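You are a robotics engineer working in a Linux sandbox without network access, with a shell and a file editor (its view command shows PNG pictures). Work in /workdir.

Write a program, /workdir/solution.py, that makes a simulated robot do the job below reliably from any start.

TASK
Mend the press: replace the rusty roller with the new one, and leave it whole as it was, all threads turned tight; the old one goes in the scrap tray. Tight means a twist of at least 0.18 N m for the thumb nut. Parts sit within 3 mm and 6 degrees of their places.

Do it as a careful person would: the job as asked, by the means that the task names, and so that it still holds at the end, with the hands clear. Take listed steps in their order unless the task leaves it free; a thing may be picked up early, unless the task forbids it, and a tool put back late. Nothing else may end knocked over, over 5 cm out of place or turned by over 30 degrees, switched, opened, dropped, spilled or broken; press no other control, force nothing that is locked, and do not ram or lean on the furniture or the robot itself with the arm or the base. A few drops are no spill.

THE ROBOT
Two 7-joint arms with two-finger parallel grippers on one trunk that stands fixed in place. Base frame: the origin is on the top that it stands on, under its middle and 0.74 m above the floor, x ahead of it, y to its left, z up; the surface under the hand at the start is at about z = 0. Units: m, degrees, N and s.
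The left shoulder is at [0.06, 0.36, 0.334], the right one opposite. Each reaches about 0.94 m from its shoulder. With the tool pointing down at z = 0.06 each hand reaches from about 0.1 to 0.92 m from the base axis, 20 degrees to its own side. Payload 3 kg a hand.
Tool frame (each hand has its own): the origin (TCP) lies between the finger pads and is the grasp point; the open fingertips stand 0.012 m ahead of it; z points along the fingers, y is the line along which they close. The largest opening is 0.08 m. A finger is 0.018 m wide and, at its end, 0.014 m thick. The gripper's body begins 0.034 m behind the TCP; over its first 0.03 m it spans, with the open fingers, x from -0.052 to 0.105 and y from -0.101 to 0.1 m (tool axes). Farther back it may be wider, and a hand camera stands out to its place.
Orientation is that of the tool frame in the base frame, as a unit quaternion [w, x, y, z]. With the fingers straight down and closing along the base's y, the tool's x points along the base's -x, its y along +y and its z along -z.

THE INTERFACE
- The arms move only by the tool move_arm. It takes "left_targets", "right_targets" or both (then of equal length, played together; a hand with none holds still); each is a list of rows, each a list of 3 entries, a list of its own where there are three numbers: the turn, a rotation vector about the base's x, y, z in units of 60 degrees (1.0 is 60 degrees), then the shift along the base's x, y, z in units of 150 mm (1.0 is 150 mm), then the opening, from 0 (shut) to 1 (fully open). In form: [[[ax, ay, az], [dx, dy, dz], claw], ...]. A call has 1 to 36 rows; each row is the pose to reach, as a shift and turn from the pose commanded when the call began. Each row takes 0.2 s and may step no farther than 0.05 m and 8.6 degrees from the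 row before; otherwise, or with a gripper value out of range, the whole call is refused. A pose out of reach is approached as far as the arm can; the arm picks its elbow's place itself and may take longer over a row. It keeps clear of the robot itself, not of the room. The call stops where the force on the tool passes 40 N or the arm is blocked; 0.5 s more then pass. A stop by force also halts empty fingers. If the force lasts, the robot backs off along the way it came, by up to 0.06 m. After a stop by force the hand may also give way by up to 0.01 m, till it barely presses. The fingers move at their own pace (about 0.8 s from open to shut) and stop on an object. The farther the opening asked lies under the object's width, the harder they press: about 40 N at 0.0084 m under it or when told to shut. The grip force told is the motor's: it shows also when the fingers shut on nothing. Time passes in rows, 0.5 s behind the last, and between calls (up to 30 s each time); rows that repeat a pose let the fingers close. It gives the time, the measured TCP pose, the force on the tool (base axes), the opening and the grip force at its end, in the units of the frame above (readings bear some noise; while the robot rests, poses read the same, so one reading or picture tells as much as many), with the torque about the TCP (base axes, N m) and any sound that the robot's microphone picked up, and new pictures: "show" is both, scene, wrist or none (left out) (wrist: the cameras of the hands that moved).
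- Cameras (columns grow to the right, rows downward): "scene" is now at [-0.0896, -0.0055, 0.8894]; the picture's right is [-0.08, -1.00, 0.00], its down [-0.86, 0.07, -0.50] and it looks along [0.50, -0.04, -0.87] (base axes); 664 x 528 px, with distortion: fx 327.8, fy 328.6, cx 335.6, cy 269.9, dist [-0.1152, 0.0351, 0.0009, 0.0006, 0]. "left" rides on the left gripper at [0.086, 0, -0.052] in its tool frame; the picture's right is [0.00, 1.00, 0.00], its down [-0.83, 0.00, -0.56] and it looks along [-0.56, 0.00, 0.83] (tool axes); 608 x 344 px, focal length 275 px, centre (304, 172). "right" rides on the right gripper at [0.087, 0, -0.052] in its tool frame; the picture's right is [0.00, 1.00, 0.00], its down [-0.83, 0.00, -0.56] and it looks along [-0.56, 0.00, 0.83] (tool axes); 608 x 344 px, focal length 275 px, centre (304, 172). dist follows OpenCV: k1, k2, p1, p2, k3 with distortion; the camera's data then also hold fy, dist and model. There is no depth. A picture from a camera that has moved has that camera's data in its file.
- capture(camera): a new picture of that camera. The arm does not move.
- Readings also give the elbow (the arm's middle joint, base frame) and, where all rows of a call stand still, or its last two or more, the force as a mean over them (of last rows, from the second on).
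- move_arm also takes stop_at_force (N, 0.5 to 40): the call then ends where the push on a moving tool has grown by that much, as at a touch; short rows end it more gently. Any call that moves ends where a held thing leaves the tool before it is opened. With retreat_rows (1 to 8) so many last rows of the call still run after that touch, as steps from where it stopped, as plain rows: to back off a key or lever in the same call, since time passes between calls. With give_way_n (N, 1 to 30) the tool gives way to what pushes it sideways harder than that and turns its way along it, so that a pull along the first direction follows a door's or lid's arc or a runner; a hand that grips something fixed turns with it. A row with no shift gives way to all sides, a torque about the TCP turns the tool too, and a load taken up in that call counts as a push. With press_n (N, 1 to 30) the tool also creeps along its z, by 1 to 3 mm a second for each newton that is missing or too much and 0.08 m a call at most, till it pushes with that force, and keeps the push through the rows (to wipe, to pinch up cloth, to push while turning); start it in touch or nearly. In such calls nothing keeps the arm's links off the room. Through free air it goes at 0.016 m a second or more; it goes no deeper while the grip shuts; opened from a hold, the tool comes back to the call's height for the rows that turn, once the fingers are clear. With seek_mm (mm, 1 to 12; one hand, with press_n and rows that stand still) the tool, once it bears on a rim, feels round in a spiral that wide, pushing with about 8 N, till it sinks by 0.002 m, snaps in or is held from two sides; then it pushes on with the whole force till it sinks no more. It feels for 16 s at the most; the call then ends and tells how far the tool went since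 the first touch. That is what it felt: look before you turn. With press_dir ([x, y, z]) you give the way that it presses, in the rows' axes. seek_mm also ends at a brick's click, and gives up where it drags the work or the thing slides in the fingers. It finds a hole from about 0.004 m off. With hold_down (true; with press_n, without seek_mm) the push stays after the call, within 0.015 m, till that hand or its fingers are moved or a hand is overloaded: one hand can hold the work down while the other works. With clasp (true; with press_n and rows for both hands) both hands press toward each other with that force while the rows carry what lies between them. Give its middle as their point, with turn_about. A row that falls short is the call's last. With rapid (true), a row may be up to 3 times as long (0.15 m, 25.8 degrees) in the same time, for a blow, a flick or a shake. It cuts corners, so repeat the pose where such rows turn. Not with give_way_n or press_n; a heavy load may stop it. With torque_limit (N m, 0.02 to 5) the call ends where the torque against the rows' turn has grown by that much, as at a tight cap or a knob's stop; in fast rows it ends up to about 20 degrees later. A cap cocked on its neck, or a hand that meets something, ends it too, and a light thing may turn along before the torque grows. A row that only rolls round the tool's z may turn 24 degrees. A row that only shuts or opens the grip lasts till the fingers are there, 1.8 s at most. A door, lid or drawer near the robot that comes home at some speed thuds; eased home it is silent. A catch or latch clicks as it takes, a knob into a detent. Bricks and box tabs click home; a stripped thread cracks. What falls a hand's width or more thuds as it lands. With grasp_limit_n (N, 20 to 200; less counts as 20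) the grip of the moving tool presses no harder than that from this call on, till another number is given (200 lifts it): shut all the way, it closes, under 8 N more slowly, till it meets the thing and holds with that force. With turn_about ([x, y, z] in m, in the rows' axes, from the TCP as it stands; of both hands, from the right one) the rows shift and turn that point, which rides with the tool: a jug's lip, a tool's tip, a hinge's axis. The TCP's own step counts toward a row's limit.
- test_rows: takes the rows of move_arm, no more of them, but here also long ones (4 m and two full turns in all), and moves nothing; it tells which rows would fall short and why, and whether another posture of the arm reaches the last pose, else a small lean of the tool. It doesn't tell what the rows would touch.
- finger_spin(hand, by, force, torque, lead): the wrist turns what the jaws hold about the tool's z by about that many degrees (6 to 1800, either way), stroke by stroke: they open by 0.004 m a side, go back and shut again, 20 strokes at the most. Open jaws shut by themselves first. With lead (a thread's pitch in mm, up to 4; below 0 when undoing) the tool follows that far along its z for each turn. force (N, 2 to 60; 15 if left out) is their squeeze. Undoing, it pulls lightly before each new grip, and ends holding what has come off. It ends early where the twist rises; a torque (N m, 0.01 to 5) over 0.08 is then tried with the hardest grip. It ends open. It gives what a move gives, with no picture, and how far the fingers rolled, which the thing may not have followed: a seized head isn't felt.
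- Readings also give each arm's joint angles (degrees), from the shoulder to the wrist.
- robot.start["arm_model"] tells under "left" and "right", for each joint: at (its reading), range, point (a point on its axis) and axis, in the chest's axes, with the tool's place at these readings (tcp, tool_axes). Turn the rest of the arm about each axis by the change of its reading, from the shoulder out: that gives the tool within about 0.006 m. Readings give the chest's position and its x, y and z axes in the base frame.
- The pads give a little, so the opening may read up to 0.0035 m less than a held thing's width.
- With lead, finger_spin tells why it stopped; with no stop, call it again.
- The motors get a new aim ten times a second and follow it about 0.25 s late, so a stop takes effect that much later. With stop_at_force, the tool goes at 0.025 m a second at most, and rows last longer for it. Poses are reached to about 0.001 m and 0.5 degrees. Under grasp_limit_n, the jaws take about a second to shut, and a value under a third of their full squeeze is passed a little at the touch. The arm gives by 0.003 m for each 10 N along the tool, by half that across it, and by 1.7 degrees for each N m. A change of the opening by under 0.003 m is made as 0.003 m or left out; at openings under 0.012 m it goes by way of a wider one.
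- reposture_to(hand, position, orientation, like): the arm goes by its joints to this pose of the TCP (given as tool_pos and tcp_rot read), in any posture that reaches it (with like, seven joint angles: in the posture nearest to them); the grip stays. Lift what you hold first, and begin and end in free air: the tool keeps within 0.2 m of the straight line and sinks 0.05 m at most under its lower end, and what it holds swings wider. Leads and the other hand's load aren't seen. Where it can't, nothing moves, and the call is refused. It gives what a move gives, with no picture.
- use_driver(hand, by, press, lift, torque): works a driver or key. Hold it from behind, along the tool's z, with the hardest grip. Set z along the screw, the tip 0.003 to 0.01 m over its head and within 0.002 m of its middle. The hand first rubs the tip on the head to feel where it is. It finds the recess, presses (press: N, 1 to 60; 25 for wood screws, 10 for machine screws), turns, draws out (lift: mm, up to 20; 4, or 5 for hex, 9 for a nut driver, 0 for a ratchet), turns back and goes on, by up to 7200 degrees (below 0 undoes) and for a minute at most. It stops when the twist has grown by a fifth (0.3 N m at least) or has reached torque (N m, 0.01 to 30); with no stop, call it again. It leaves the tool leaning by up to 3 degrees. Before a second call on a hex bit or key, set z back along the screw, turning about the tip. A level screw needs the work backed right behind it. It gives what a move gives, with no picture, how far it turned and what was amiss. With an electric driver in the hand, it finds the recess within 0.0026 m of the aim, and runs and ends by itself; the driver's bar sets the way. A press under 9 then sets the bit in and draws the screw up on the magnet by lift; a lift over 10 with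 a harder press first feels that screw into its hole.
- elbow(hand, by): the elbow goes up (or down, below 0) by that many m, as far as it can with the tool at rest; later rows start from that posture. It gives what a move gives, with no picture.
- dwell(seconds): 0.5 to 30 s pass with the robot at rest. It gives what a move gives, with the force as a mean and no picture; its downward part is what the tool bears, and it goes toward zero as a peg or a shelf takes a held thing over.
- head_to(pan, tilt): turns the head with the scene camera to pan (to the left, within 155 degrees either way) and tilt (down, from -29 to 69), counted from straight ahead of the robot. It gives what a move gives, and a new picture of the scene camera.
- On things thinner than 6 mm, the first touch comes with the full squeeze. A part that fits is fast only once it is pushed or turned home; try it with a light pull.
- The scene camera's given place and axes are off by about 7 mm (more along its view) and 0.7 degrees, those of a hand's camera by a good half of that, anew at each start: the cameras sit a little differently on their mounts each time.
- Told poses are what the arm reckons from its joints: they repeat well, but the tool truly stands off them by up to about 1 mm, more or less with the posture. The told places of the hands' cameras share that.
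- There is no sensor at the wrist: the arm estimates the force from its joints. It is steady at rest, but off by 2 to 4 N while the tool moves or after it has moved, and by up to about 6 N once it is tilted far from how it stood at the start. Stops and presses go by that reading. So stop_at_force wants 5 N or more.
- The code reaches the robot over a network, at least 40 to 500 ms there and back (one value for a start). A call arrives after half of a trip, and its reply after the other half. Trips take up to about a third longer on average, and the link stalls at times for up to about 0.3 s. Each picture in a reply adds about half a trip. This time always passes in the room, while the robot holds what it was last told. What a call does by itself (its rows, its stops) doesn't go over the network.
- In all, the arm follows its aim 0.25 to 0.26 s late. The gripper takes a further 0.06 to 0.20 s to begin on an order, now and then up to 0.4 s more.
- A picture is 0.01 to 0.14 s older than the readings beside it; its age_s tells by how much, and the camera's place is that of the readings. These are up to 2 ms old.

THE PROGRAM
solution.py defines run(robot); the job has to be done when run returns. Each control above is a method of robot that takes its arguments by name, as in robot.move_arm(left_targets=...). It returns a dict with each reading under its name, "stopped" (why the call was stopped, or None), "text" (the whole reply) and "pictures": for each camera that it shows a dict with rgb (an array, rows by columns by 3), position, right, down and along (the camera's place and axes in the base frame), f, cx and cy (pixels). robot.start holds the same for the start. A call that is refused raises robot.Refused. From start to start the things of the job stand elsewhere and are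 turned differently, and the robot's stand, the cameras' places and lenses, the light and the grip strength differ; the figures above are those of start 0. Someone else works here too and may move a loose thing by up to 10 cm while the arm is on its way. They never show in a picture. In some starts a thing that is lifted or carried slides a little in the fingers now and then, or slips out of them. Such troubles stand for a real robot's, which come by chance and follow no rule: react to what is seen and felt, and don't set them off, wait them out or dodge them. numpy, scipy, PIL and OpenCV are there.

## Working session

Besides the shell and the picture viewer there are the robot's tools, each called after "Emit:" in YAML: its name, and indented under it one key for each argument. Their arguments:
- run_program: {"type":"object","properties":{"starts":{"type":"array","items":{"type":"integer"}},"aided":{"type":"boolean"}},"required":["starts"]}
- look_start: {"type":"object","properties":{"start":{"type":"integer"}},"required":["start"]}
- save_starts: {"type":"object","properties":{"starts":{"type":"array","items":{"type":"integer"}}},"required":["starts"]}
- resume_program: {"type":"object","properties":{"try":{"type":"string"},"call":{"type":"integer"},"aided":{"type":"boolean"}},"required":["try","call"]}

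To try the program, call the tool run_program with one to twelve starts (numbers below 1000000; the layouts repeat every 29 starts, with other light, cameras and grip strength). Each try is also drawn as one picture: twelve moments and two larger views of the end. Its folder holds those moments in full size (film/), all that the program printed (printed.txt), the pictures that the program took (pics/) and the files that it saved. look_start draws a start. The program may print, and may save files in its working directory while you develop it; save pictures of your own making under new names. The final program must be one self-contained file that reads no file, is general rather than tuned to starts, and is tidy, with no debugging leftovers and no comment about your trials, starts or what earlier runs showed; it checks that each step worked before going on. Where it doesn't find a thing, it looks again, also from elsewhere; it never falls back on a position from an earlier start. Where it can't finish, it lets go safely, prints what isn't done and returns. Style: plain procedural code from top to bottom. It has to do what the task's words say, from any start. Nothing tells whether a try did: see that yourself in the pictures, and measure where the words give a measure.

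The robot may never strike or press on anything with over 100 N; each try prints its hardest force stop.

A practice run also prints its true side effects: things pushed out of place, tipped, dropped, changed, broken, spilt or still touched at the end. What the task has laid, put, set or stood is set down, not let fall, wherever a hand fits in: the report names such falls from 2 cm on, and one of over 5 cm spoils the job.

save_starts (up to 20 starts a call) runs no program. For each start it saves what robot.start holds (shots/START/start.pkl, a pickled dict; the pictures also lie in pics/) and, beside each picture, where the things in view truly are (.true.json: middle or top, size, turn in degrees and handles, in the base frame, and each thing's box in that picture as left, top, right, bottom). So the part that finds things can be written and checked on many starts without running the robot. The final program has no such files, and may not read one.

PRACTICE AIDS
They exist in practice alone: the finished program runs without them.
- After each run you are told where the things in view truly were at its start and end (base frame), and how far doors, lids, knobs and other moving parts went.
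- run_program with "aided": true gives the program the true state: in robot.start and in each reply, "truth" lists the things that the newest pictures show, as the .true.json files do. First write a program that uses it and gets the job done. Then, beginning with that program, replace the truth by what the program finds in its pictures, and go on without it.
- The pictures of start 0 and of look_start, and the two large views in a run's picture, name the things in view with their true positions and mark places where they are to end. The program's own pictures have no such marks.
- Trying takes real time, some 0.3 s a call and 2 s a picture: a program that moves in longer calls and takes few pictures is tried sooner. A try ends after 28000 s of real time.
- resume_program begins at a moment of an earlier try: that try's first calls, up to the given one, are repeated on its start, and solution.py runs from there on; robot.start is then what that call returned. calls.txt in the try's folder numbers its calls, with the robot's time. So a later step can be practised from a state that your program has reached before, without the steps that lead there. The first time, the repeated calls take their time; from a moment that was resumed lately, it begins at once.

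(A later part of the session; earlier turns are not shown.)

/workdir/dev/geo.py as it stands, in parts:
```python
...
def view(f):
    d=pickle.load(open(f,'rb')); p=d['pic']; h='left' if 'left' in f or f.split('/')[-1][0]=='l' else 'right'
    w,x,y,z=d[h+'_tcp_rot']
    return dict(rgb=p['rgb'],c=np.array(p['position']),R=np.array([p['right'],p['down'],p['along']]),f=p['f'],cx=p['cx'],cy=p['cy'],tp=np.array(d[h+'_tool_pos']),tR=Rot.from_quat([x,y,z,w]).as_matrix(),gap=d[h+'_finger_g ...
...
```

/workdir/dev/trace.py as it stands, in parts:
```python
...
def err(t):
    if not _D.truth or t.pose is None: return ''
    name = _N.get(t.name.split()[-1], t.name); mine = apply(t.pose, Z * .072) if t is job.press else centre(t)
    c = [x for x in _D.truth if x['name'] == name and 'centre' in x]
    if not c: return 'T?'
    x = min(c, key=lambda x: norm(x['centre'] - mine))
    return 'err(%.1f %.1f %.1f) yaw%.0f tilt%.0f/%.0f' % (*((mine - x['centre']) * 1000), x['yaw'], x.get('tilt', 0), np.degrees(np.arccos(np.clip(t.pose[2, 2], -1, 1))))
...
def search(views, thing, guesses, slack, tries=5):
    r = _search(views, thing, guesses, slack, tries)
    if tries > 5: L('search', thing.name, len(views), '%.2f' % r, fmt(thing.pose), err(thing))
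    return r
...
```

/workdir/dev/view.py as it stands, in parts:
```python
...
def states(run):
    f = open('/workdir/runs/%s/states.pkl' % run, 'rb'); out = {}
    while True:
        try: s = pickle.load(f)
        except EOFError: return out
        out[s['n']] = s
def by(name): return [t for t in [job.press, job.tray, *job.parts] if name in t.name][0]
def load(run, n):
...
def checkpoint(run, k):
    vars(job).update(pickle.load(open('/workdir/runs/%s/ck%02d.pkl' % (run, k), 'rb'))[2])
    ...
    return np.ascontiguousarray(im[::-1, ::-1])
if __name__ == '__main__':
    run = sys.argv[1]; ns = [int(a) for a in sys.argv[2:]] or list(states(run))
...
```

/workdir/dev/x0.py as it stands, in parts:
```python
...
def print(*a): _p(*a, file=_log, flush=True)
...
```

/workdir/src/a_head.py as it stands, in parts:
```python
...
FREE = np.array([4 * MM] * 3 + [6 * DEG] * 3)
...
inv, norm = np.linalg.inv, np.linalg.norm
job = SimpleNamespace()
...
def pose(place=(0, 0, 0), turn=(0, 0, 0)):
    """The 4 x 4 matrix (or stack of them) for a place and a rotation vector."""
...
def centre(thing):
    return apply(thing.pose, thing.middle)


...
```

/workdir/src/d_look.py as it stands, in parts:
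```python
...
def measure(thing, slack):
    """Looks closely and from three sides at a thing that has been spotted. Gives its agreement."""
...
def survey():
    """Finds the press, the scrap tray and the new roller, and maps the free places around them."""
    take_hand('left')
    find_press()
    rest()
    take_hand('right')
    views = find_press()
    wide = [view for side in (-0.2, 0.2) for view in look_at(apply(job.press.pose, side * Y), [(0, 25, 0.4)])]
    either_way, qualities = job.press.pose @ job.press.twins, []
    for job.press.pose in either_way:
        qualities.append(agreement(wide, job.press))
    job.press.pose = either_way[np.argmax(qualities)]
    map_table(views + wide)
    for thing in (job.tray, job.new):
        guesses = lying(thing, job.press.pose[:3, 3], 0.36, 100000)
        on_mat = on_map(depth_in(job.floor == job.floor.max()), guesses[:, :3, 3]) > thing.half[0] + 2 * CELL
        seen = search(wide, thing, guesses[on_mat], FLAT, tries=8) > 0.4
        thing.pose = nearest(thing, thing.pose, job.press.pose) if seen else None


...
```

View /workdir/v/m.png

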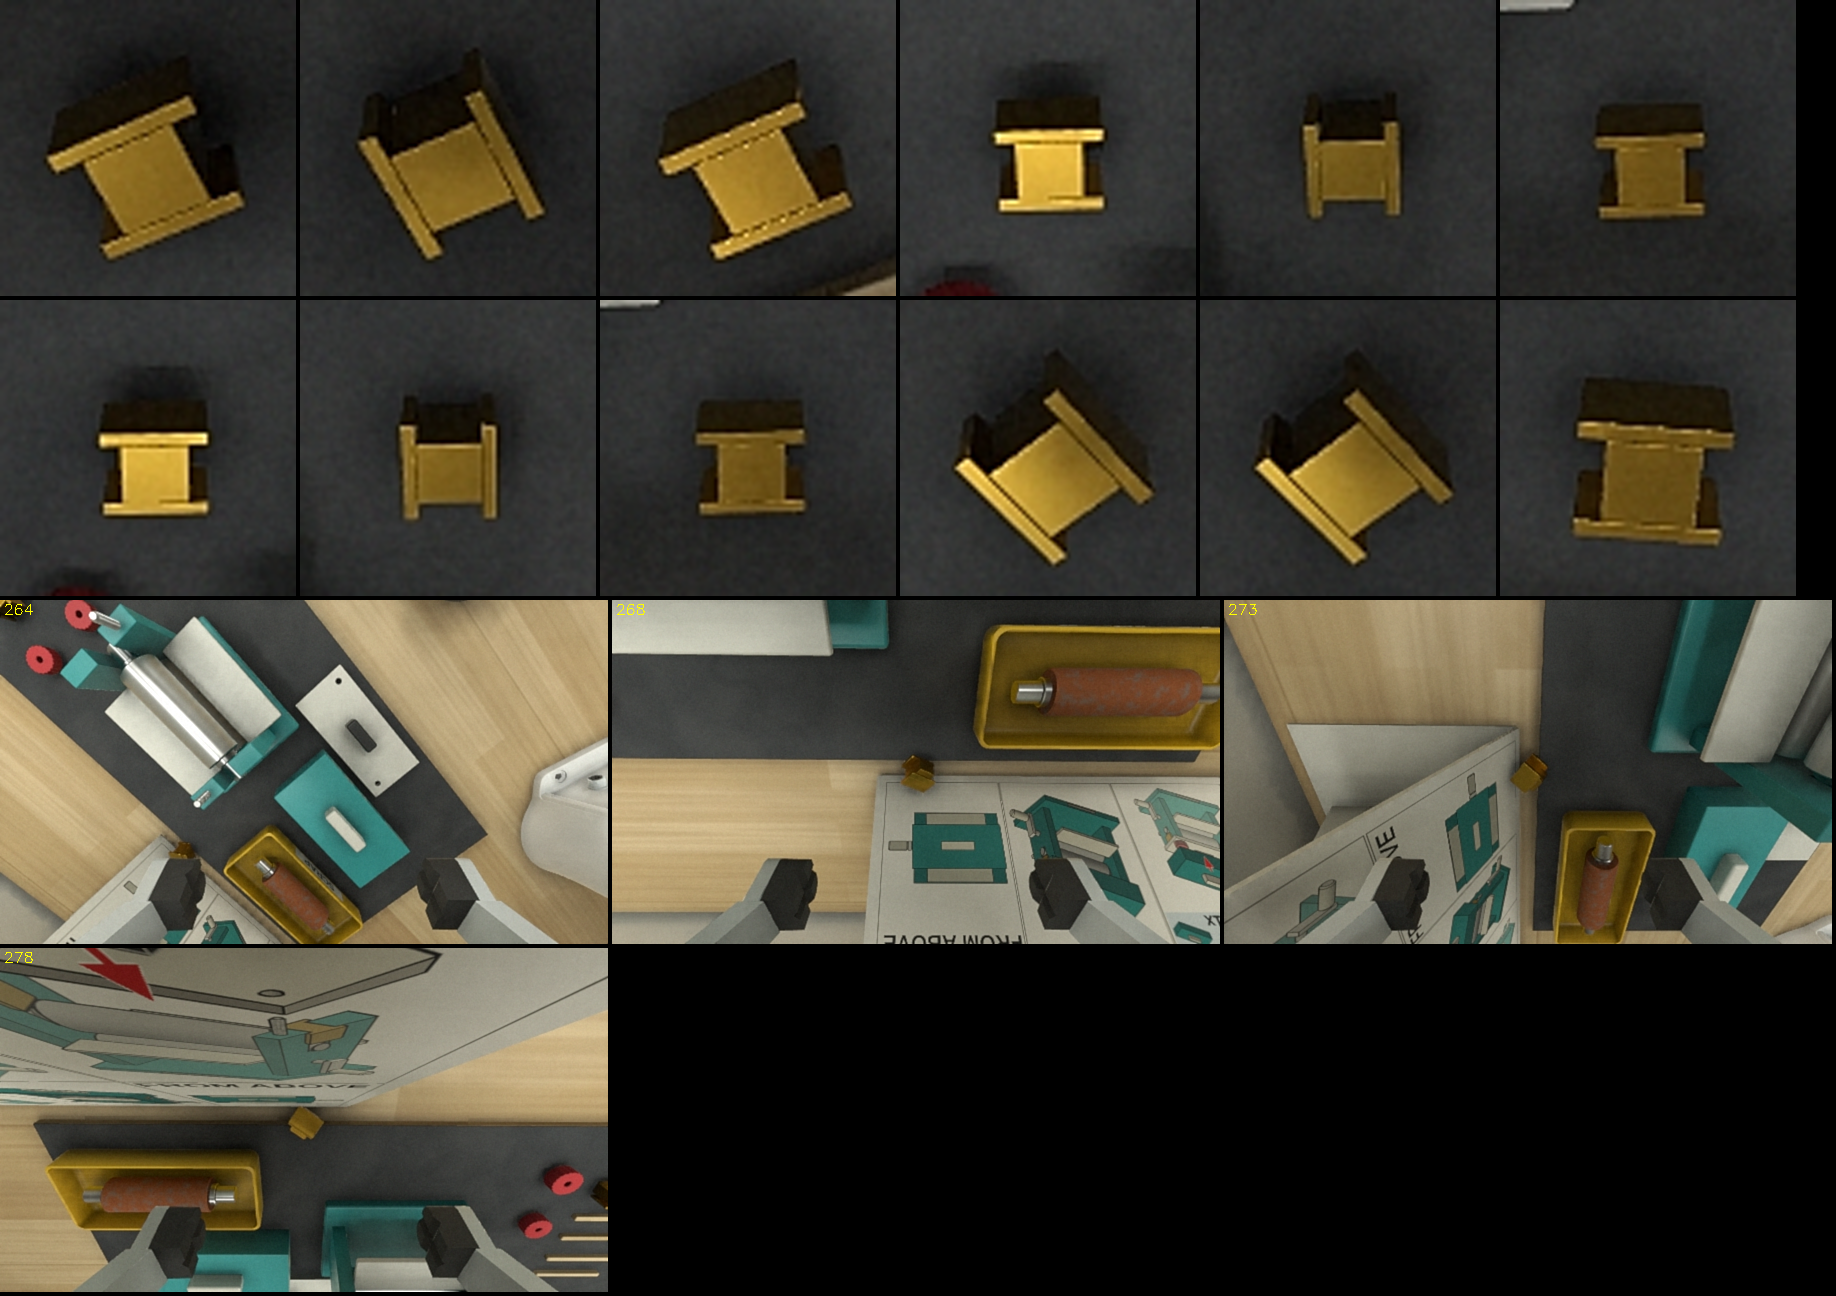

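```bash
cd /workdir; for r in runs/01[0-9]_* runs/02*; do [ -f $r/log.txt ] || continue; grep -q 'slipped' $r/log.txt || continue; echo "== $r: $(tail -1 $r/printed.txt | cut -c1-80)"; awk '/=====/{step=$0} /slipped/{print "   ", $1, substr(step,index(step,"=====")+6,32), $6,$7,$8; f=1} f&&/ -> /{print "        ", $0; f=0}' $r/log.txt | cut -c1-150; done 2>/dev/null | head -120
```

```text
== runs/021_start39: Stopping: the right bearing block cannot be dealt with. Not done: put on the rig
    885.7 11 g right bearing block real 14 right bearing block
           918.4 #306  -> [431.4 -228.6 35.5|90.0 0.2 179.5] err(-0.5 -0.7 4.5) yaw-180 tilt0/179
    1133.0 11 g right bearing block real 14 right bearing block
          1163.3 #425  -> [303.4 -133.8 35.5|90.2 -0.4 179.8] err(0.4 0.3 4.5) yaw180 tilt0/180
== runs/021_start40: The press is mended.
    731.0 7 take_off left bearing block re left bearing block
           866.6 #242  -> [210.4 178.2 36.2|-80.6 1.0 179.2] err(-0.7 0.4 5.2) yaw-171 tilt0/179
== runs/021_start44: Stopping: the left bearing block cannot be dealt with. Not done: put on the left
    887.0 10 g left bearing block real 136 left bearing block
           923.1 #278  -> [454.3 54.3 22.2|-152.9 50.7 -118.7] err(0.3 -0.4 1.8) yaw0 tilt109/108
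== runs/021_start45: The press is mended.
    997.9 12 g top plate real 1522 top plate slipped
          1030.0 #348  -> [468.8 -320.7 9.8|-1.1 0.6 0.4] err(-0.1 0.2 0.8) yaw-91 tilt0/1
```

```bash
cd /workdir; sed -n '/===== 13/,/===== 15/p' runs/021_start43/log.txt | cut -c1-170 | grep -v ' hold ' | head -90; cat dev/t_holds.py
```

```text
 1017.0 #353  ===== 13 g left thumb nut real 1679
 1017.0 #354  grip [0.0 0.0 16.0|-135.0 0.0 -180.0] 0.027 tool [400.8 -158.1 25.5|-90.3 0.0 -179.8]
 1024.8 #358  there left thumb nut True [400.8 -158.4 9.5|44.3 -0.1 -0.1] err(-0.2 -0.4 0.5) yaw15 tilt0/0 0.97 0.94 0.95 0.97
 1031.2 #361  jaws 0.0255 [400.6 -158.1 25.2|-90.5 -0.1 -179.6] [-1.1, 0.8, 1.4] [43.3, 19.9, -7.8, 153.6, 20.7, 6.8, -74.1]
 1042.9 #367  there press True [305.4 0.6 9.5|-0.8 0.0 0.0] err(0.4 0.6 0.5) yaw-90 tilt0/0 0.65 0.65 0.07 0.13
 1048.7 #370  sink 6.0 [325.6 60.1 151.5|132.3 0.0 0.3] [-1.6, 0.5, 1.1]
 1053.7 #374  sink 6.2 [326.8 60.4 151.7|132.3 0.0 0.3] [-1.8, 0.5, 0.5]
 1058.7 #378  sink 6.1 [325.9 61.5 151.6|131.8 0.0 -0.5] [-0.7, 0.1, 1.4]
 1063.7 #382  sink 6.1 [326.8 59.2 151.6|132.3 0.0 0.3] [-0.9, 1.2, 1.2]
 1068.6 #386  sink 6.1 [327.2 61.2 151.6|132.3 0.1 -0.4] [-1.6, 0.3, 0.9]
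 1073.7 #390  sink 6.0 [325.1 59.9 151.5|132.3 -0.5 0.0] [-2.7, 0.6, 1.5]
 1078.7 #394  sink 6.2 [327.8 59.5 151.7|132.3 0.0 0.3] [0.4, 0.9, -0.1]
 1083.7 #398  sink 6.0 [325.7 61.3 151.5|132.3 0.3 -0.1] [-1.5, 1.1, 1.1]
 1088.7 #402  sink 6.2 [324.8 58.8 151.7|132.5 -0.1 0.0] [0.3, 0.9, -0.1]
 1093.7 #406  sink 6.1 [327.9 60.9 151.6|132.2 -0.1 0.0] [0.5, 0.5, 0.4]
 1098.7 #410  sink 5.7 [324.4 61.1 151.2|132.2 -0.1 0.0] [-1.3, 0.3, 0.8]
 1103.8 #414  sink 6.1 [326.7 58.9 151.6|132.2 -0.1 0.0] [-0.3, 0.3, -0.4]
 1109.2 #418  sink -0.6 [323.6 60.1 144.9|133.2 -0.1 -0.1] [-1.1, 4.3, -0.5]
 1110.6 #420  spin 720 None [0.3248, 0.0597, 0.1598] [50.4, 7.3, 7.0, 138.6, 0.7, 33.4, 62.3] ['fingers rolled: 720.0']
 1163.9 #425  spin 720 None [0.3247, 0.0597, 0.1572] [40.1, 8.0, 17.4, 138.5, -4.8, 33.4, 59.2] ['fingers rolled: 720.0']
 1219.0 #430  spin 720 None [0.3249, 0.0598, 0.1559] [36.8, 8.5, 20.6, 138.1, -6.0, 33.9, 56.9] ['fingers rolled: 720.0']
 1273.2 #435  spin 720 the twist at the wrist rose to the torque asked for [0.3246, 0.0603, 0.1553] [24.9, 9.7, 32.2, 137.9, -9.3, 34.3, -52.0] ['fingers rolled: 56.0']
 1298.9 #440  seated left thumb nut [-0.5 -0.6 0.4|0.2 0.1 0.3] err(0.7 -0.3 0.9) yaw74 tilt0/0 0.87
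 1298.9 #440  there press True [305.0 -0.0 9.5|-0.6 0.0 0.0] err(-0.0 -0.0 0.5) yaw-90 tilt0/0 0.71 0.71 0.11 0.07
 1298.9 #440  ===== 14 g right thumb nut real 2207
 1301.8 #442  reposture [16.1, -8.8, 40.7, 131.2, 6.9, 55.7, -125.1] [56.2, -20.7, -0.4, 136.3, -0.1, 64.4, -44.8] None
 1304.7 #443  grip [0.0 -0.0 16.0|-75.0 0.0 180.0] 0.027 tool [335.8 -157.0 25.5|-90.5 0.0 -180.0]
 1310.9 #446  there right thumb nut True [336.5 -157.1 9.5|-15.1 -0.0 0.0] err(0.5 -0.1 0.5) yaw164 tilt0/0 0.92 0.93 0.95 0.95
 1317.4 #449  jaws 0.0255 [336.6 -156.6 25.6|-89.8 -0.2 -179.8] [0.6, 0.1, 1.0] [42.2, 16.1, -2.0, 162.7, 14.7, 1.2, -64.4]
 1329.0 #455  there press True [305.7 -0.5 9.5|-0.3 0.0 0.0] err(0.7 -0.5 0.5) yaw-90 tilt0/0 0.58 0.07 0.57 0.06
 1334.8 #458  sink 6.1 [285.4 -59.9 151.6|68.4 -0.1 0.1] [0.5, -0.5, 0.7]
 1340.0 #462  sink 4.9 [283.7 -60.5 150.4|68.8 0.5 3.8] [-0.8, 0.7, 0.3]
 1345.1 #466  sink 4.9 [285.3 -60.6 150.4|68.6 0.3 -0.0] [0.1, 0.5, 1.1]
 1350.1 #470  sink 5.2 [286.3 -60.8 150.7|69.2 0.2 -0.1] [0.2, 0.5, 0.8]
 1355.2 #474  sink 5.1 [285.4 -59.2 150.6|68.7 -0.2 0.1] [-0.2, 0.5, 0.2]
 1360.2 #478  sink 4.9 [285.4 -61.6 150.4|68.7 -0.2 0.1] [-0.4, 0.4, 0.5]
 1365.2 #482  sink 5.1 [286.6 -58.8 150.6|68.2 0.2 -0.1] [-0.2, 0.8, 1.6]
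 1370.3 #486  sink 4.9 [283.7 -61.6 150.4|68.7 0.2 -0.1] [0.2, 0.9, 1.0]
 1375.5 #490  sink 5.1 [284.5 -58.7 150.6|68.2 -0.2 0.1] [-0.9, 0.4, 1.6]
 1380.5 #494  sink 5.2 [286.3 -61.2 150.7|68.7 -0.2 0.1] [-0.2, 0.5, 1.8]
 1385.6 #498  sink 5.0 [284.6 -59.4 150.5|68.6 0.2 -0.1] [-1.2, 0.8, 0.1]
 1390.7 #502  sink 5.1 [286.7 -59.7 150.6|69.0 -0.1 0.1] [-1.6, 1.3, 0.7]
 1395.7 #506  sink 5.0 [285.0 -62.1 150.5|68.5 -0.1 0.1] [0.6, 1.7, 0.9]
 1400.7 #510  sink 5.0 [285.7 -57.7 150.5|68.5 -0.1 0.1] [-0.2, 1.2, 0.9]
 1404.2 #513  there press True [305.9 -0.6 9.5|-0.3 0.0 0.0] err(0.9 -0.6 0.5) yaw-90 tilt0/0 0.65 0.02 0.64 0.11
 1410.3 #516  sink 4.6 [285.6 -60.4 150.1|67.8 -0.1 0.0] [-1.4, 0.3, 1.1]
 1415.4 #520  sink 4.6 [284.5 -61.2 150.1|67.3 0.2 -0.1] [-1.0, 1.0, 1.0]
 1420.7 #524  sink 4.6 [286.2 -59.9 150.1|67.9 0.2 -0.1] [0.1, 1.2, 0.8]
 1425.7 #528  sink 4.8 [285.9 -61.5 150.3|67.9 -0.2 -0.1] [0.1, 1.4, 0.0]
 1430.8 #532  sink 4.6 [284.8 -59.3 150.1|67.4 -0.2 0.0] [0.2, 0.5, 0.9]
 1435.9 #536  sink 4.6 [286.9 -60.8 150.1|67.9 0.1 -0.1] [-0.1, -0.1, 1.0]
 1441.0 #540  sink 4.4 [283.8 -60.7 149.9|67.3 0.1 -0.1] [-0.5, 0.9, 0.2]
 1446.2 #544  sink 4.4 [285.7 -62.4 149.9|67.3 0.1 -0.1] [-1.4, 0.3, 1.2]
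 1451.3 #548  sink 4.6 [285.6 -58.8 150.1|68.4 0.1 -0.1] [-1.2, 1.1, -0.1]
 1456.4 #552  sink 4.6 [287.0 -59.2 150.1|68.0 0.1 -0.1] [-0.7, 0.7, 0.4]
 1461.5 #556  sink 4.4 [284.8 -59.4 149.9|68.0 0.1 -0.1] [0.4, 1.0, 0.4]
 1466.7 #560  sink 4.6 [287.4 -61.1 150.1|67.4 -0.4 0.1] [-0.6, 0.5, 0.5]
 1471.8 #564  sink 4.7 [284.0 -61.9 150.2|67.5 0.1 -0.1] [0.0, 0.9, 1.6]
 1477.0 #568  sink 4.6 [285.1 -61.3 150.1|67.5 0.1 -0.1] [0.5, 1.5, 1.4]
 1478.4 #569  XX Setback the right thumb nut does not go in
 1478.4 #570  parking [336.0 -156.0 9.5|-15.6 -0.0 0.0]
 1493.3 #577  jaws 0.0343 [336.5 -156.8 25.9|-89.8 -3.9 -179.8] [-1.1, 1.1, 0.7] [43.4, 15.7, -8.1, 161.7, -13.0, 5.0, -41.7]
 1497.6 #580  there right thumb nut True [336.4 -158.5 9.5|-15.6 -0.0 0.0] err(0.4 -0.5 0.5) yaw165 tilt0/0 0.93 0.92 0.93 0.92
 1503.1 #584  there press True [305.9 0.2 9.5|-0.4 0.0 0.0] err(0.9 0.2 0.5) yaw-90 tilt0/0 0.74 0.74 0.07 0.75
 1503.1 #585  grip [-0.0 -0.0 16.0|-90.0 0.0 180.0] 0.027 tool [336.4 -158.5 25.5|-105.6 0.0 -180.0]
 1510.0 #588  find right thumb nut
 1517.7 #592    search right thumb nut 1 1.00 [268.1 -161.3 15.6|31.5 -6.3 4.8] err(0.7 0.7 6.5) yaw165 tilt0/8
 1541.2 #606    search right thumb nut 3 0.91 [266.7 -161.8 9.2|34.6 -1.0 3.0] err(-0.2 0.8 0.2) yaw165 tilt0/3
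 1541.2 #606  -> [266.6 -161.8 9.3|-15.3 2.1 2.5] err(-0.2 0.8 0.3) yaw165 tilt0/3
 1541.2 #606  there right thumb nut False [266.6 -161.8 9.3|-15.3 2.1 2.5] err(-0.2 0.8 0.3) yaw165 tilt0/3 0.91 0.91 0.92 0.93
 1564.8 #613  there press True [304.9 0.2 9.5|0.4 0.0 0.0] err(-0.1 0.2 0.5) yaw-90 tilt0/0 0.80 0.80 0.80 0.09
 1564.8 #614  grip [-0.0 0.0 16.0|135.0 0.0 180.0] 0.027 tool [267.0 -162.6 25.3|119.7 -3.2 179.7]
 1572.5 #617  there right thumb nut True [265.6 -162.0 9.3|-15.5 2.0 2.5] err(-1.2 0.6 0.3) yaw165 tilt0/3 0.97 0.97 0.94 0.94
 1579.3 #620  jaws 0.0255 [265.8 -162.4 25.2|119.6 -3.2 179.5] [-1.3, -2.2, 0.1] [78.8, 34.8, -9.4, 120.1, 11.3, 29.1, 0.3]
 1588.9 #626  there press True [304.1 -0.4 9.5|0.0 0.0 0.0] err(-0.9 -0.4 0.5) yaw-90 tilt0/0 0.66 0.05 0.08 0.08
 1595.2 #629  sink -0.2 [284.6 -60.9 145.3|13.0 0.3 -0.1] [2.5, -2.1, -0.8]
 1596.7 #631  spin 720 None [0.2844, -0.0603, 0.1603] [39.0, 5.5, 22.4, 140.9, -1.7, 35.3, -145.7] ['fingers rolled: 720.0']
 1651.5 #636  spin 720 None [0.2841, -0.0604, 0.157] [26.0, 6.3, 35.4, 142.0, -7.8, 32.9, -146.3] ['fingers rolled: 720.0']
 1706.1 #641  spin 720 None [0.2842, -0.0604, 0.1548] [19.8, 7.2, 41.2, 142.0, -8.3, 32.7, -147.2] ['fingers rolled: 720.0']
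 1760.2 #646  spin 720 the twist at the wrist rose to the torque asked for [0.2838, -0.0604, 0.1559] [32.9, 6.0, 28.6, 141.8, -5.2, 33.1, 3.5] ['fingers rolled: 12.0']
 1782.0 #651  seated right thumb nut [-0.8 0.1 0.1|0.4 -0.5 1.4] err(-0.7 -0.5 0.6) yaw164 tilt0/1 0.89
 1782.0 #651  there press True [303.4 -0.1 9.5|-0.0 0.0 0.0] err(-0.6 -0.1 0.5) yaw-90 tilt0/0 0.73 0.17 0.08 0.73
 1782.0 #651  ===== 15 g cover real 3015
import sys
from view import *
N={'cover': 'top cover', 'plate': 'top plate', 'nut': 'thumb nut', 'block': 'bearing block'}
for run in sys.argv[2:]:
    S=states(run); prev=None; line=''
    for n,s in S.items():
        h=s['held']
        if h!=prev:
            if line: print(line)
            line=''
        prev=h
        if not h or sys.argv[1] not in h: continue
        t=by(h); name=N.get(h.split()[-1],h); mine=apply(s['tool']@s['hold'],t.middle)
        c=[x for x in s['truth'] if x['name']==name and 'centre' in x]
        if not c: continue
        x=min(c,key=lambda x:norm(x['centre']-mine))
        tr=apply(inv(s['tool']),np.array(x['centre']))*1e3; es=apply(s['hold'],t.middle)*1e3
        if not line: line='%s %s %-8s'%(run[-2:],s['hand'][0],h[:7])
        if len(line)<170: line+=' (%.1f %.1f|%.1f %.1f)'%(tr[0],tr[2],es[0],es[2])
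    if line: print(line)
```

```bash
cd /workdir; sed -n '/===== 13/,/===== 15/p' runs/021_start43/log.txt | cut -c1-170 | grep ' hold ' | head -60; cd dev; python3 t_holds.py nut 021_start43 021_start6 021_start33 021_start34 021_start15 021_start38
```

```text
 1033.9 #363  hold [-0.1 0.1 16.0|-135.0 -1.0 179.0] err(0.6 -0.8 -0.2) yaw15 tilt0/2 0.84
 1042.9 #367  hold [-1.9 0.2 17.1|-135.3 -0.8 179.7] err(-1.0 -0.4 -1.0) yaw103 tilt2/1 0.84
 1048.7 #370  hold [-1.9 0.2 17.1|-135.3 -0.8 179.7] err(-1.4 0.2 -0.5) yaw103 tilt1/0 0.86
 1053.7 #374  hold [-1.9 0.2 17.1|-135.3 -0.8 179.7] err(-1.2 -0.5 -0.3) yaw103 tilt1/0 0.87
 1058.7 #378  hold [-1.9 0.2 17.1|-135.3 -0.8 179.7] err(-1.2 0.5 -0.4) yaw102 tilt1/0 0.88
 1063.7 #382  hold [-1.9 0.2 17.1|-135.3 -0.8 179.7] err(-1.2 0.3 -0.4) yaw103 tilt1/0 0.85
 1068.6 #386  hold [-1.9 0.2 17.1|-135.3 -0.8 179.7] err(-0.9 0.2 -0.4) yaw103 tilt1/0 0.83
 1073.7 #390  hold [-1.9 0.2 17.1|-135.3 -0.8 179.7] err(-0.9 -0.2 -0.5) yaw103 tilt1/0 0.88
 1078.7 #394  hold [-1.9 0.2 17.1|-135.3 -0.8 179.7] err(-1.2 -0.4 -0.3) yaw103 tilt1/0 0.83
 1083.7 #398  hold [-1.9 0.2 17.1|-135.3 -0.8 179.7] err(-0.4 0.4 -0.5) yaw103 tilt1/0 0.85
 1088.7 #402  hold [-1.9 0.2 17.1|-135.3 -0.8 179.7] err(-1.1 -0.2 -0.3) yaw103 tilt1/0 0.85
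 1093.7 #406  hold [-1.9 0.2 17.1|-135.3 -0.8 179.7] err(-1.0 -0.1 -0.4) yaw103 tilt1/0 0.85
 1098.7 #410  hold [-1.9 0.2 17.1|-135.3 -0.8 179.7] err(-0.5 0.1 -0.8) yaw102 tilt1/0 0.85
 1103.8 #414  hold [-1.9 0.2 17.1|-135.3 -0.8 179.7] err(-1.2 -0.1 -0.4) yaw102 tilt1/0 0.84
 1109.2 #418  hold [-1.9 0.2 17.1|-135.3 -0.8 179.7] err(-1.4 0.1 -0.1) yaw104 tilt0/0 0.76
 1320.1 #451  hold [0.1 0.1 16.6|-74.8 0.3 179.0] err(0.4 0.2 0.2) yaw164 tilt0/1 0.86
 1329.0 #455  hold [-1.2 0.1 17.4|-74.8 -0.0 179.5] err(-0.6 0.1 -0.4) yaw-112 tilt1/1 0.85
 1334.8 #458  hold [-1.2 0.1 17.4|-74.8 -0.0 179.5] err(-1.5 0.1 -0.4) yaw-112 tilt1/0 0.85
 1340.0 #462  hold [-3.1 0.1 18.6|-74.6 -0.8 -176.9] err(-2.8 0.4 -1.6) yaw-112 tilt1/4 0.86
 1345.1 #466  hold [-3.1 0.1 18.6|-74.6 -0.8 -176.9] err(-2.7 0.5 -2.6) yaw-112 tilt3/0 0.89
 1350.1 #470  hold [-3.1 0.1 18.6|-74.6 -0.8 -176.9] err(-2.7 0.2 -2.3) yaw-111 tilt3/0 0.86
 1355.2 #474  hold [-3.1 0.1 18.6|-74.6 -0.8 -176.9] err(-2.6 -0.3 -2.4) yaw-112 tilt3/0 0.87
 1360.2 #478  hold [-3.1 0.1 18.6|-74.6 -0.8 -176.9] err(-2.6 0.3 -2.6) yaw-112 tilt3/0 0.88
 1365.2 #482  hold [-3.1 0.1 18.6|-74.6 -0.8 -176.9] err(-2.4 0.3 -2.4) yaw-112 tilt3/0 0.88
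 1370.3 #486  hold [-3.1 0.1 18.6|-74.6 -0.8 -176.9] err(-2.3 0.5 -2.6) yaw-112 tilt3/0 0.87
 1375.5 #490  hold [-3.1 0.1 18.6|-74.6 -0.8 -176.9] err(-2.5 0.3 -2.4) yaw-112 tilt3/0 0.85
 1380.5 #494  hold [-3.1 0.1 18.6|-74.6 -0.8 -176.9] err(-2.7 -0.3 -2.3) yaw-112 tilt3/0 0.87
 1385.6 #498  hold [-3.1 0.1 18.6|-74.6 -0.8 -176.9] err(-2.4 0.7 -2.5) yaw-112 tilt3/0 0.86
 1390.7 #502  hold [-3.1 0.1 18.6|-74.6 -0.8 -176.9] err(-2.3 0.3 -2.4) yaw-111 tilt3/0 0.85
 1395.7 #506  hold [-3.1 0.1 18.6|-74.6 -0.8 -176.9] err(-2.0 -0.1 -2.5) yaw-112 tilt3/0 0.86
 1400.7 #510  hold [-3.1 0.1 18.6|-74.6 -0.8 -176.9] err(-2.3 0.3 -2.5) yaw-112 tilt3/0 0.83
 1404.2 #513  hold [-3.8 0.1 19.0|-74.7 -0.9 -176.6] err(-3.1 0.3 -2.7) yaw-113 tilt3/0 0.87
 1410.3 #516  hold [-3.8 0.1 19.0|-74.7 -0.9 -176.6] err(-3.4 0.6 -2.9) yaw-113 tilt3/0 0.85
 1415.4 #520  hold [-3.8 0.1 19.0|-74.7 -0.9 -176.6] err(-3.5 0.9 -2.9) yaw-113 tilt3/0 0.88
 1420.7 #524  hold [-3.8 0.1 19.0|-74.7 -0.9 -176.6] err(-2.8 0.1 -2.9) yaw-112 tilt3/0 0.85
 1425.7 #528  hold [-3.8 0.1 19.0|-74.7 -0.9 -176.6] err(-3.1 0.4 -2.7) yaw-112 tilt3/0 0.88
 1430.8 #532  hold [-3.8 0.1 19.0|-74.7 -0.9 -176.6] err(-3.3 0.7 -2.9) yaw-113 tilt3/0 0.84
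 1435.9 #536  hold [-3.8 0.1 19.0|-74.7 -0.9 -176.6] err(-3.1 0.3 -2.9) yaw-112 tilt3/0 0.87
 1441.0 #540  hold [-3.8 0.1 19.0|-74.7 -0.9 -176.6] err(-3.2 0.3 -3.1) yaw-113 tilt3/0 0.87
 1446.2 #544  hold [-3.8 0.1 19.0|-74.7 -0.9 -176.6] err(-2.3 0.6 -3.1) yaw-113 tilt3/0 0.86
 1451.3 #548  hold [-3.8 0.1 19.0|-74.7 -0.9 -176.6] err(-3.4 0.2 -2.9) yaw-112 tilt3/0 0.88
 1456.4 #552  hold [-3.8 0.1 19.0|-74.7 -0.9 -176.6] err(-3.0 -0.1 -2.9) yaw-112 tilt3/0 0.84
 1461.5 #556  hold [-3.8 0.1 19.0|-74.7 -0.9 -176.6] err(-3.2 0.7 -3.1) yaw-112 tilt3/0 0.88
 1466.7 #560  hold [-3.8 0.1 19.0|-74.7 -0.9 -176.6] err(-2.6 -0.2 -2.9) yaw-113 tilt3/0 0.85
 1471.8 #564  hold [-3.8 0.1 19.0|-74.7 -0.9 -176.6] err(-3.0 0.1 -2.8) yaw-113 tilt3/0 0.87
 1477.0 #568  hold [-3.8 0.1 19.0|-74.7 -0.9 -176.6] err(-2.9 -0.3 -2.9) yaw-113 tilt3/0 0.88
 1487.5 #574  hold [-2.1 0.3 17.6|-74.3 -1.2 -176.0] err(0.1 1.2 -0.8) yaw164 tilt3/1 0.85
 1582.0 #622  hold [-1.3 0.0 16.1|135.2 1.5 179.0] err(-0.7 -0.1 -0.0) yaw165 tilt0/2 0.86
 1588.9 #626  hold [-1.8 0.0 16.5|135.4 1.3 179.0] err(-0.2 -0.6 -0.1) yaw-166 tilt2/0 0.88
 1595.2 #629  hold [-1.8 0.0 16.5|135.4 1.3 179.0] err(-0.3 -0.9 0.3) yaw-166 tilt0/0 0.82
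43 r right t  (0.5 7.3|0.0 8.0) (1.1 7.8|-0.8 8.6)
43 r left th  (-0.6 6.1|0.0 8.0) (-0.4 6.2|-1.6 6.8)
43 r left th  (-0.2 8.4|0.0 8.0) (0.1 8.4|-1.8 10.0)
43 r left th  (-1.1 7.8|0.0 8.0) (-1.0 8.0|-0.3 8.0) (-0.6 8.5|-2.0 9.1) (-0.9 8.7|-2.0 9.1) (-0.8 8.7|-2.0 9.1) (-0.8 8.6|-2.0 9.1) (-1.1 8.7|-2.0 9.1) (-1.1 8.5|-2.0 9.1)
43 r right t  (0.2 8.8|0.0 8.0) (-0.6 8.9|-0.0 8.6) (0.3 9.0|-1.3 9.4) (0.1 9.0|-1.3 9.4) (0.2 8.2|-2.7 10.6) (0.1 8.5|-2.7 10.6) (0.0 8.4|-2.7 10.6) (0.1 8.2|-2.7 10.6) (-0.2 8.4|-2.7 10.6)
43 l right t  (-1.3 8.0|0.0 8.0) (-1.5 8.4|-1.0 8.1) (-1.4 8.8|-1.6 8.5)
t6 r right t  (-0.4 5.8|0.0 8.0) (0.3 6.3|-1.1 6.6)
t6 r left th  (-0.4 6.9|0.0 8.0) (0.2 6.3|-1.4 7.4)
t6 r left th  (0.2 8.5|0.0 8.0) (-0.7 8.6|-0.1 8.3) (-0.6 8.9|-1.1 8.7) (-0.6 8.9|-1.1 8.7) (-0.9 9.0|-1.1 8.7) (-0.8 8.2|-1.1 8.7) (-0.3 8.2|-1.1 8.7) (-0.3 9.2|-1.1 8.7)
t6 r right t  (-0.7 8.7|0.0 8.0) (-1.1 8.1|-0.3 7.7) (-0.4 9.0|-1.3 8.5) (-0.4 8.6|-1.3 8.5) (-1.2 8.7|-1.3 8.5) (-0.8 9.0|-1.3 8.5)
33 r right t  (-0.3 6.3|0.0 8.0) (0.1 5.9|-0.8 6.3)
33 r left th  (-1.1 6.5|0.0 8.0) (-0.6 6.7|-1.4 6.5)
33 r left th  (-0.9 8.4|0.0 8.0) (-0.8 8.8|-2.1 9.5) (-0.6 8.9|-1.3 8.8) (-0.9 8.9|-1.3 8.8) (-0.9 8.8|-1.3 8.8) (-0.8 8.6|-1.3 8.8) (-0.6 8.0|-1.3 8.8) (-0.9 9.0|-1.3 8.8)
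33 r right t  (-1.1 8.0|0.0 8.0) (-0.5 8.4|-1.1 8.2) (-1.5 8.0|-1.5 8.4) (-0.9 7.9|-1.5 8.4) (-1.5 8.8|-1.5 8.4)
34 r right t  (0.2 8.0|0.0 8.0) (-0.7 7.4|-1.2 8.3)
34 r left th  (0.3 6.9|0.0 8.0) (-0.2 6.7|-1.3 7.6)
34 r left th  (-1.8 7.7|0.0 8.0) (-1.1 8.1|-2.5 9.1) (-1.8 8.4|-2.4 8.8) (-1.9 8.2|-2.4 8.8) (-2.0 8.7|-2.4 8.8)
34 r right t  (-0.9 8.0|0.0 8.0) (-0.4 7.6|-0.5 7.8) (-0.6 8.1|-1.4 8.4) (-0.9 8.2|-1.4 8.4) (-0.6 7.0|-1.4 8.4) (-1.0 7.4|-1.4 8.4) (-0.4 8.2|-1.4 8.4) (-0.7 7.4|-1.4 8.4)
15 r right t  (-0.7 11.1|0.0 8.0) (-0.1 10.9|-0.5 10.9)
15 r left th  (-0.3 6.7|0.0 8.0) (-0.6 6.7|-1.9 7.2)
15 r left th  (-0.6 7.1|0.0 8.0) (0.0 7.2|-0.1 7.7) (0.1 8.2|-0.6 8.0)
15 r right t  (-1.0 7.5|0.0 8.0) (-1.4 6.8|-0.5 7.2) (-1.3 7.6|-1.4 7.9) (-1.4 7.1|-1.4 7.9) (-0.8 7.5|-1.4 7.9) (-0.7 7.2|-1.4 7.9) (-0.6 6.6|-1.4 7.9) (-1.1 7.6|-1.4 7.9)
38 r right t  (-0.1 6.6|0.0 8.0) (-0.7 8.9|-0.8 7.7)
38 r left th  (-0.1 10.1|0.0 8.0) (-0.8 11.7|-0.8 11.2)
38 r left th  (-0.0 8.0|0.0 8.0) (-0.5 8.4|-0.5 8.3) (-0.4 8.5|-0.8 8.6)
38 r right t  (-0.4 7.1|0.0 8.0) (-0.7 7.0|-0.3 7.7) (-0.7 7.3|-0.5 7.7) (-0.6 7.1|-0.5 7.7) (-0.9 7.9|-0.5 7.7)
```

```bash
cd /workdir; for r in runs/*; do [ -f $r/printed.txt ] && grep -q -i 'slipped' $r/printed.txt && echo "$r: $(grep -i -c slipped $r/printed.txt) $(grep -i slipped $r/printed.txt | head -1 | cut -c1-70) | $(tail -1 $r/printed.txt | cut -c1-50)"; done; ls runs | wc -l; ls runs/019_start34 runs/021_start44; du -sh runs; df -h . | tail -1; nproc
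```

```text
runs/017_start0: 1 Trying again: the left bearing block slipped out of the fingers. | The hand could not be taken clear: the arm fell sh
runs/018_start24: 1 Trying again: the cover slipped out of the fingers. | Stopping: the cover cannot be dealt with. Not done
runs/019_start24: 1 Trying again: the rusty roller slipped out of the fingers. | The press is mended.
runs/019_start31: 1 Trying again: the right thumb nut slipped out of the fingers. | The press is mended.
runs/019_start32: 1 Trying again: the right thumb nut slipped out of the fingers. | The press is mended.
runs/021_start39: 2 Trying again: the right bearing block slipped out of the fingers. | Stopping: the right bearing block cannot be dealt 
runs/021_start40: 1 Trying again: the left bearing block slipped out of the fingers. | The press is mended.
runs/021_start44: 1 Trying again: the left bearing block slipped out of the fingers. | Stopping: the left bearing block cannot be dealt w
runs/021_start45: 1 Trying again: the top plate slipped out of the fingers. | The press is mended.
57
runs/019_start34:
calls.txt
ck00.pkl
ck01.pkl
ck02.pkl
ck03.pkl
ck04.pkl
ck05.pkl
ck06.pkl
ck07.pkl
ck08.pkl
ck09.pkl
ck10.pkl
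ck11.pkl
ck12.pkl
film
film.png
log.txt
pics
printed.txt
solution.py
states.pkl

runs/021_start44:
calls.txt
ck00.pkl
ck01.pkl
ck02.pkl
ck03.pkl
ck04.pkl
ck05.pkl
ck06.pkl
ck07.pkl
ck08.pkl
ck09.pkl
ck10.pkl
film
film.png
log.txt
pics
printed.txt
solution.py
states.pkl
4.5G	runs
/dev/vda        252G  7.2G   75G   9% /
2
```

```bash
cd /workdir; sed -n '/===== 7/,/===== 8/p' runs/021_start40/log.txt | cut -c1-190;  grep -E 'XX|!!|=====|seated| -> ' runs/021_start40/log.txt | sed -n '/===== 10/,$p' | cut -c1-170
```

```text
  702.1 #171  ===== 7 take_off left bearing block real 1178
  702.1 #172  grip [0.0 0.0 23.0|-0.0 0.0 180.0] 0.021 tool [305.1 10.2 132.3|-0.2 0.0 180.0]
  712.9 #176  there press True [304.5 -50.1 9.3|-0.1 0.0 0.0] err(-0.5 -0.1 0.3) yaw-90 tilt0/0 0.80 0.81 0.21 0.04
  720.6 #179  jaws 0.0199 [304.5 10.3 132.4|0.0 0.1 180.0] [0.5, 0.0, 1.4] [72.0, 4.5, -15.1, 148.3, 2.7, 27.5, -125.4]
  724.2 #181  hold [1.3 0.1 22.7|-0.1 1.8 179.9] err(0.6 0.5 0.3) yaw-90 tilt0/2 0.79
  724.2 #182  parking [200.0 196.0 9.3|-90.0 0.0 -0.1]
  727.0 #184  !! move_arm stopped in row 16 (right hand): the held thing left the tool; the commanded pose is now the measured one [] [86.2, 13.3, -11.2, 124.4, 4.5, 40.7, -22.3]
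  727.0 #184  SOUND ['heard: thud']
  731.0 #184  XX Setback the left bearing block slipped out of the fingers
  731.0 #184  find left bearing block
  737.8 #188    search left bearing block 1 0.68 [223.0 181.1 21.8|51.0 80.7 -136.2] err(1.2 1.9 0.5) yaw-171 tilt0/97
  767.8 #202    search left bearing block 3 0.40 [221.2 180.5 23.3|35.9 88.9 -157.0] err(-0.5 0.0 3.1) yaw-171 tilt0/91
  781.8 #206    search left bearing block 1 0.63 [197.3 181.8 19.3|-78.8 8.8 -91.8] err(-2.9 6.0 -1.0) yaw-171 tilt0/92
  814.4 #220    search left bearing block 3 0.49 [197.8 176.8 23.0|-80.8 3.7 -96.5] err(-2.4 0.6 1.8) yaw-171 tilt0/96
  828.3 #224    search left bearing block 1 0.00 [205.3 187.1 168.8|-85.6 0.1 0.2] err(-178.8 447.1 159.8) yaw180 tilt0/0
  837.0 #228    search left bearing block 1 0.75 [199.2 177.5 22.6|115.5 82.3 106.1] err(-1.0 1.4 2.2) yaw-171 tilt0/92
  866.6 #242    search left bearing block 3 0.69 [210.5 177.7 35.9|-81.3 4.0 179.3] err(-0.8 0.4 4.9) yaw-171 tilt0/176
  866.6 #242  -> [210.4 178.2 36.2|-80.6 1.0 179.2] err(-0.7 0.4 5.2) yaw-171 tilt0/179
  881.4 #246  there press True [304.9 -50.2 9.3|0.2 0.0 0.0] err(-0.1 -0.2 0.3) yaw-90 tilt0/0 0.72 0.73 0.73 0.09
  881.4 #247  grip [-0.0 -0.0 6.0|-90.0 -0.0 0.0] 0.024 tool [210.3 178.3 30.2|9.4 0.8 -179.0]
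  892.1 #250  there left bearing block True [210.5 178.2 36.2|-80.5 1.0 179.2] err(-0.7 0.3 5.2) yaw-171 tilt0/179 0.83 0.83 0.44 0.83
  899.7 #253  jaws 0.0237 [210.2 178.7 30.9|9.4 0.7 -179.0] [1.8, 0.1, 0.2] [54.2, 34.6, 18.0, 123.0, -21.9, 24.9, -100.3]
  903.3 #255  hold [-0.0 -0.0 -6.0|90.0 0.0 0.0] err(0.1 -0.2 5.5) yaw-171 tilt0/179 0.25 0.25
  903.3 #256  test: right hand would fall short: row 5, 6, 7, 8, 9 (row 5: the arm would meet the other arm; short by 0.009 m and 11.0 degrees; no clear posture reaches the last pose from he
  903.3 #257  test: right hand would fall short: row 5, 6, 7, 8, 9 (row 5: the arm would meet the robot's body; short by 0.028 m and 2.0 degrees; no clear posture reaches the last pose from 
  903.3 #258  parking [408.0 -355.8 31.7|-179.8 0.0 -132.0]
  919.8 #263  hold [0.4 0.0 -3.6|90.2 0.1 -2.3] err(-0.0 3.6 4.8) yaw90 tilt45/134 0.65
  926.5 #266  jaws 0.0325 [408.1 -358.8 30.7|-89.4 -49.9 179.8] [1.3, -0.8, 0.0] [7.7, 23.1, 9.4, 147.1, -68.0, 56.7, -10.7]
  930.3 #268  ===== 8 scrap rusty roller real 1458
 1044.0 #316  ===== 10 g left bearing block real 1601
 1199.0 #382  -> [396.3 119.9 18.8|-110.1 -87.3 51.1] T?
 1364.5 #448  -> [408.0 -368.9 19.2|179.7 0.6 88.9] err(0.0 0.1 0.4) yaw91 tilt90/89
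 1390.5 #458  XX Setback the left bearing block has to be set down and taken afresh
 1459.2 #487  -> [411.1 -307.8 19.2|89.6 -0.1 89.1] err(0.1 0.1 0.3) yaw-1 tilt90/89
 1493.1 #500  XX Setback the left bearing block has to be set down and taken afresh
 1570.1 #540  -> [424.4 -462.7 0.1|-0.5 -0.3 -0.0] err(0.3 0.3 0.1) yaw-90 tilt0/0
 1602.9 #553  XX Setback the left bearing block has to be set down and taken afresh
 1678.3 #588  seated left bearing block [0.0 -1.0 0.7|-0.2 -0.1 -1.7] err(-0.7 -0.4 1.0) yaw-90 tilt0/2 0.83
 1678.3 #588  ===== 11 g right bearing block real 2365
 1728.2 #609  seated right bearing block [-0.0 0.9 0.6|0.3 1.0 2.2] err(0.5 0.5 0.9) yaw-90 tilt0/2 0.78
 1728.2 #609  ===== 12 g top plate real 2426
 1773.8 #630  seated top plate [0.2 0.4 -0.2|0.1 0.1 0.4] err(0.5 -0.5 -0.4) yaw-90 tilt0/0 0.94
 1773.8 #630  ===== 13 g left thumb nut real 2494
 2016.0 #669  seated left thumb nut [0.8 0.4 0.5|-0.8 0.3 1.2] err(1.1 0.5 0.8) yaw-132 tilt0/1 0.92
 2016.0 #669  ===== 14 g right thumb nut real 2896
 2267.0 #724  seated right thumb nut [0.5 0.4 0.5|0.5 -0.1 1.3] err(1.0 0.3 0.8) yaw-142 tilt0/1 0.91
 2267.0 #724  ===== 15 g cover real 3302
 2312.2 #745  seated cover [0.1 0.1 0.5|-0.1 -0.0 0.1] err(0.3 0.1 0.8) yaw-90 tilt0/0 0.90
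 2312.2 #745  ===== 16 confirm_scrapped rusty roller real 3364
```

```bash
cd /workdir/dev; cat > t_lost.py <<'E'
"""offline test of the close-up search on recorded pictures of lost things"""
import sys, re, time, os
import view
from view import *
N={'cover': 'top cover', 'plate': 'top plate', 'nut': 'thumb nut', 'block': 'bearing block', 'tray':'scrap tray'}
def cases(pattern):
    for f in sorted(glob.glob('/workdir/runs/%s/log.txt'%pattern)):
        run=f.split('/')[-2]; step=0
        for l in open(f):
            m=re.search(r'===== (\d+)',l)
            if m: step=int(m.group(1))
            m=re.search(r'#(\d+) +search (.*) 3 (\d\.\d\d) ',l)
            if m and 'press' not in m.group(2): yield run,int(m.group(1)),m.group(2),step
def setup(run,n,name,step):
    checkpoint(run,step); S=list(states(run)); k=S.index(n)
    views=[load(run,m) for m in S[k-2:k+1]]; t=by(name); job.random=np.random.default_rng(1)
    return views,t
def truth(views,t):
    c=[x for v in views[::-1] for x in (v.truth or []) if x['name']==N.get(t.name.split()[-1],t.name) and 'centre' in x]
    return min(c,key=lambda x:norm(x['centre']-centre(t))) if c else None
def tell(views,t):
    x=truth(views,t)
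    if x is None: return 'T?'
    return 'err(%5.1f %5.1f %5.1f) tilt %3.0f/%3.0f'%(*((centre(t)-x['centre'])*1e3),x.get('tilt',0),np.degrees(np.arccos(np.clip(t.pose[2,2],-1,1))))
if __name__=='__main__':
    for c in cases(sys.argv[1]):
        if len(sys.argv)>2 and sys.argv[2] not in c[2]: continue
        views,t=setup(*c); view.look_at=lambda *a: views; view.map_table=lambda v: None; t.lost=True; t0=time.process_time()
        q=measure(t,FREE); print(c[0][4:],c[1],c[2][-12:],'q %.2f'%q,tell(views,t),'%.0fs'%(time.process_time()-t0),flush=True)
E
python3 t_lost.py '021_*'
```

```text
start34 320 top plate q 0.87 err( -0.5  -0.5   0.2) tilt   0/  1 4s
start39 306 earing block q 0.58 err(  1.2  -1.4   0.8) tilt   0/175 4s
start39 349 earing block q 0.90 err(  0.2  -0.5  -1.2) tilt  90/ 89 5s
start39 392 earing block q 0.58 err( -0.7   0.9  -2.0) tilt   0/ 89 4s
start39 425 earing block q 0.87 err(  0.4   0.3   4.5) tilt   0/180 4s
start39 469 earing block q 0.84 err( -0.3  -0.3  -0.5) tilt  90/ 90 5s
start39 509 earing block q 0.63 err(  0.9   0.6   1.7) tilt   0/175 4s
start40 202 earing block q 0.00 err( -2.8   0.5  -2.4) tilt   0/ 92 4s
start40 220 earing block q 0.46 err( -3.1   0.9  -1.0) tilt   0/ 95 4s
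start40 242 earing block q 0.48 err( -2.5   0.9   1.8) tilt   0/ 96 4s
start40 339 earing block q 0.42 T? 3s
start40 364 earing block q 0.36 T? 3s
start40 382 earing block q 0.26 T? 4s
start40 411 earing block q 0.37 T? 4s
start40 430 earing block q 0.37 T? 4s
start40 448 earing block q 0.78 err(  0.0   0.1   0.4) tilt  90/ 89 4s
start40 487 earing block q 0.80 err(  0.1   0.1   0.3) tilt  90/ 89 4s
start40 540 earing block q 0.83 err(  0.3   0.3   0.1) tilt   0/  0 4s
start43 606 ht thumb nut q 0.92 err( -0.3   0.8   0.3) tilt   0/  3 3s
start44 278 earing block q 0.82 err( -0.3  -0.1   0.4) tilt 109/109 4s
start45 319 top plate q 0.81 err(  0.3   0.1   1.1) tilt   0/  1 5s
start45 348 top plate q 0.79 err( -0.1   0.2   0.8) tilt   0/  1 5s
```

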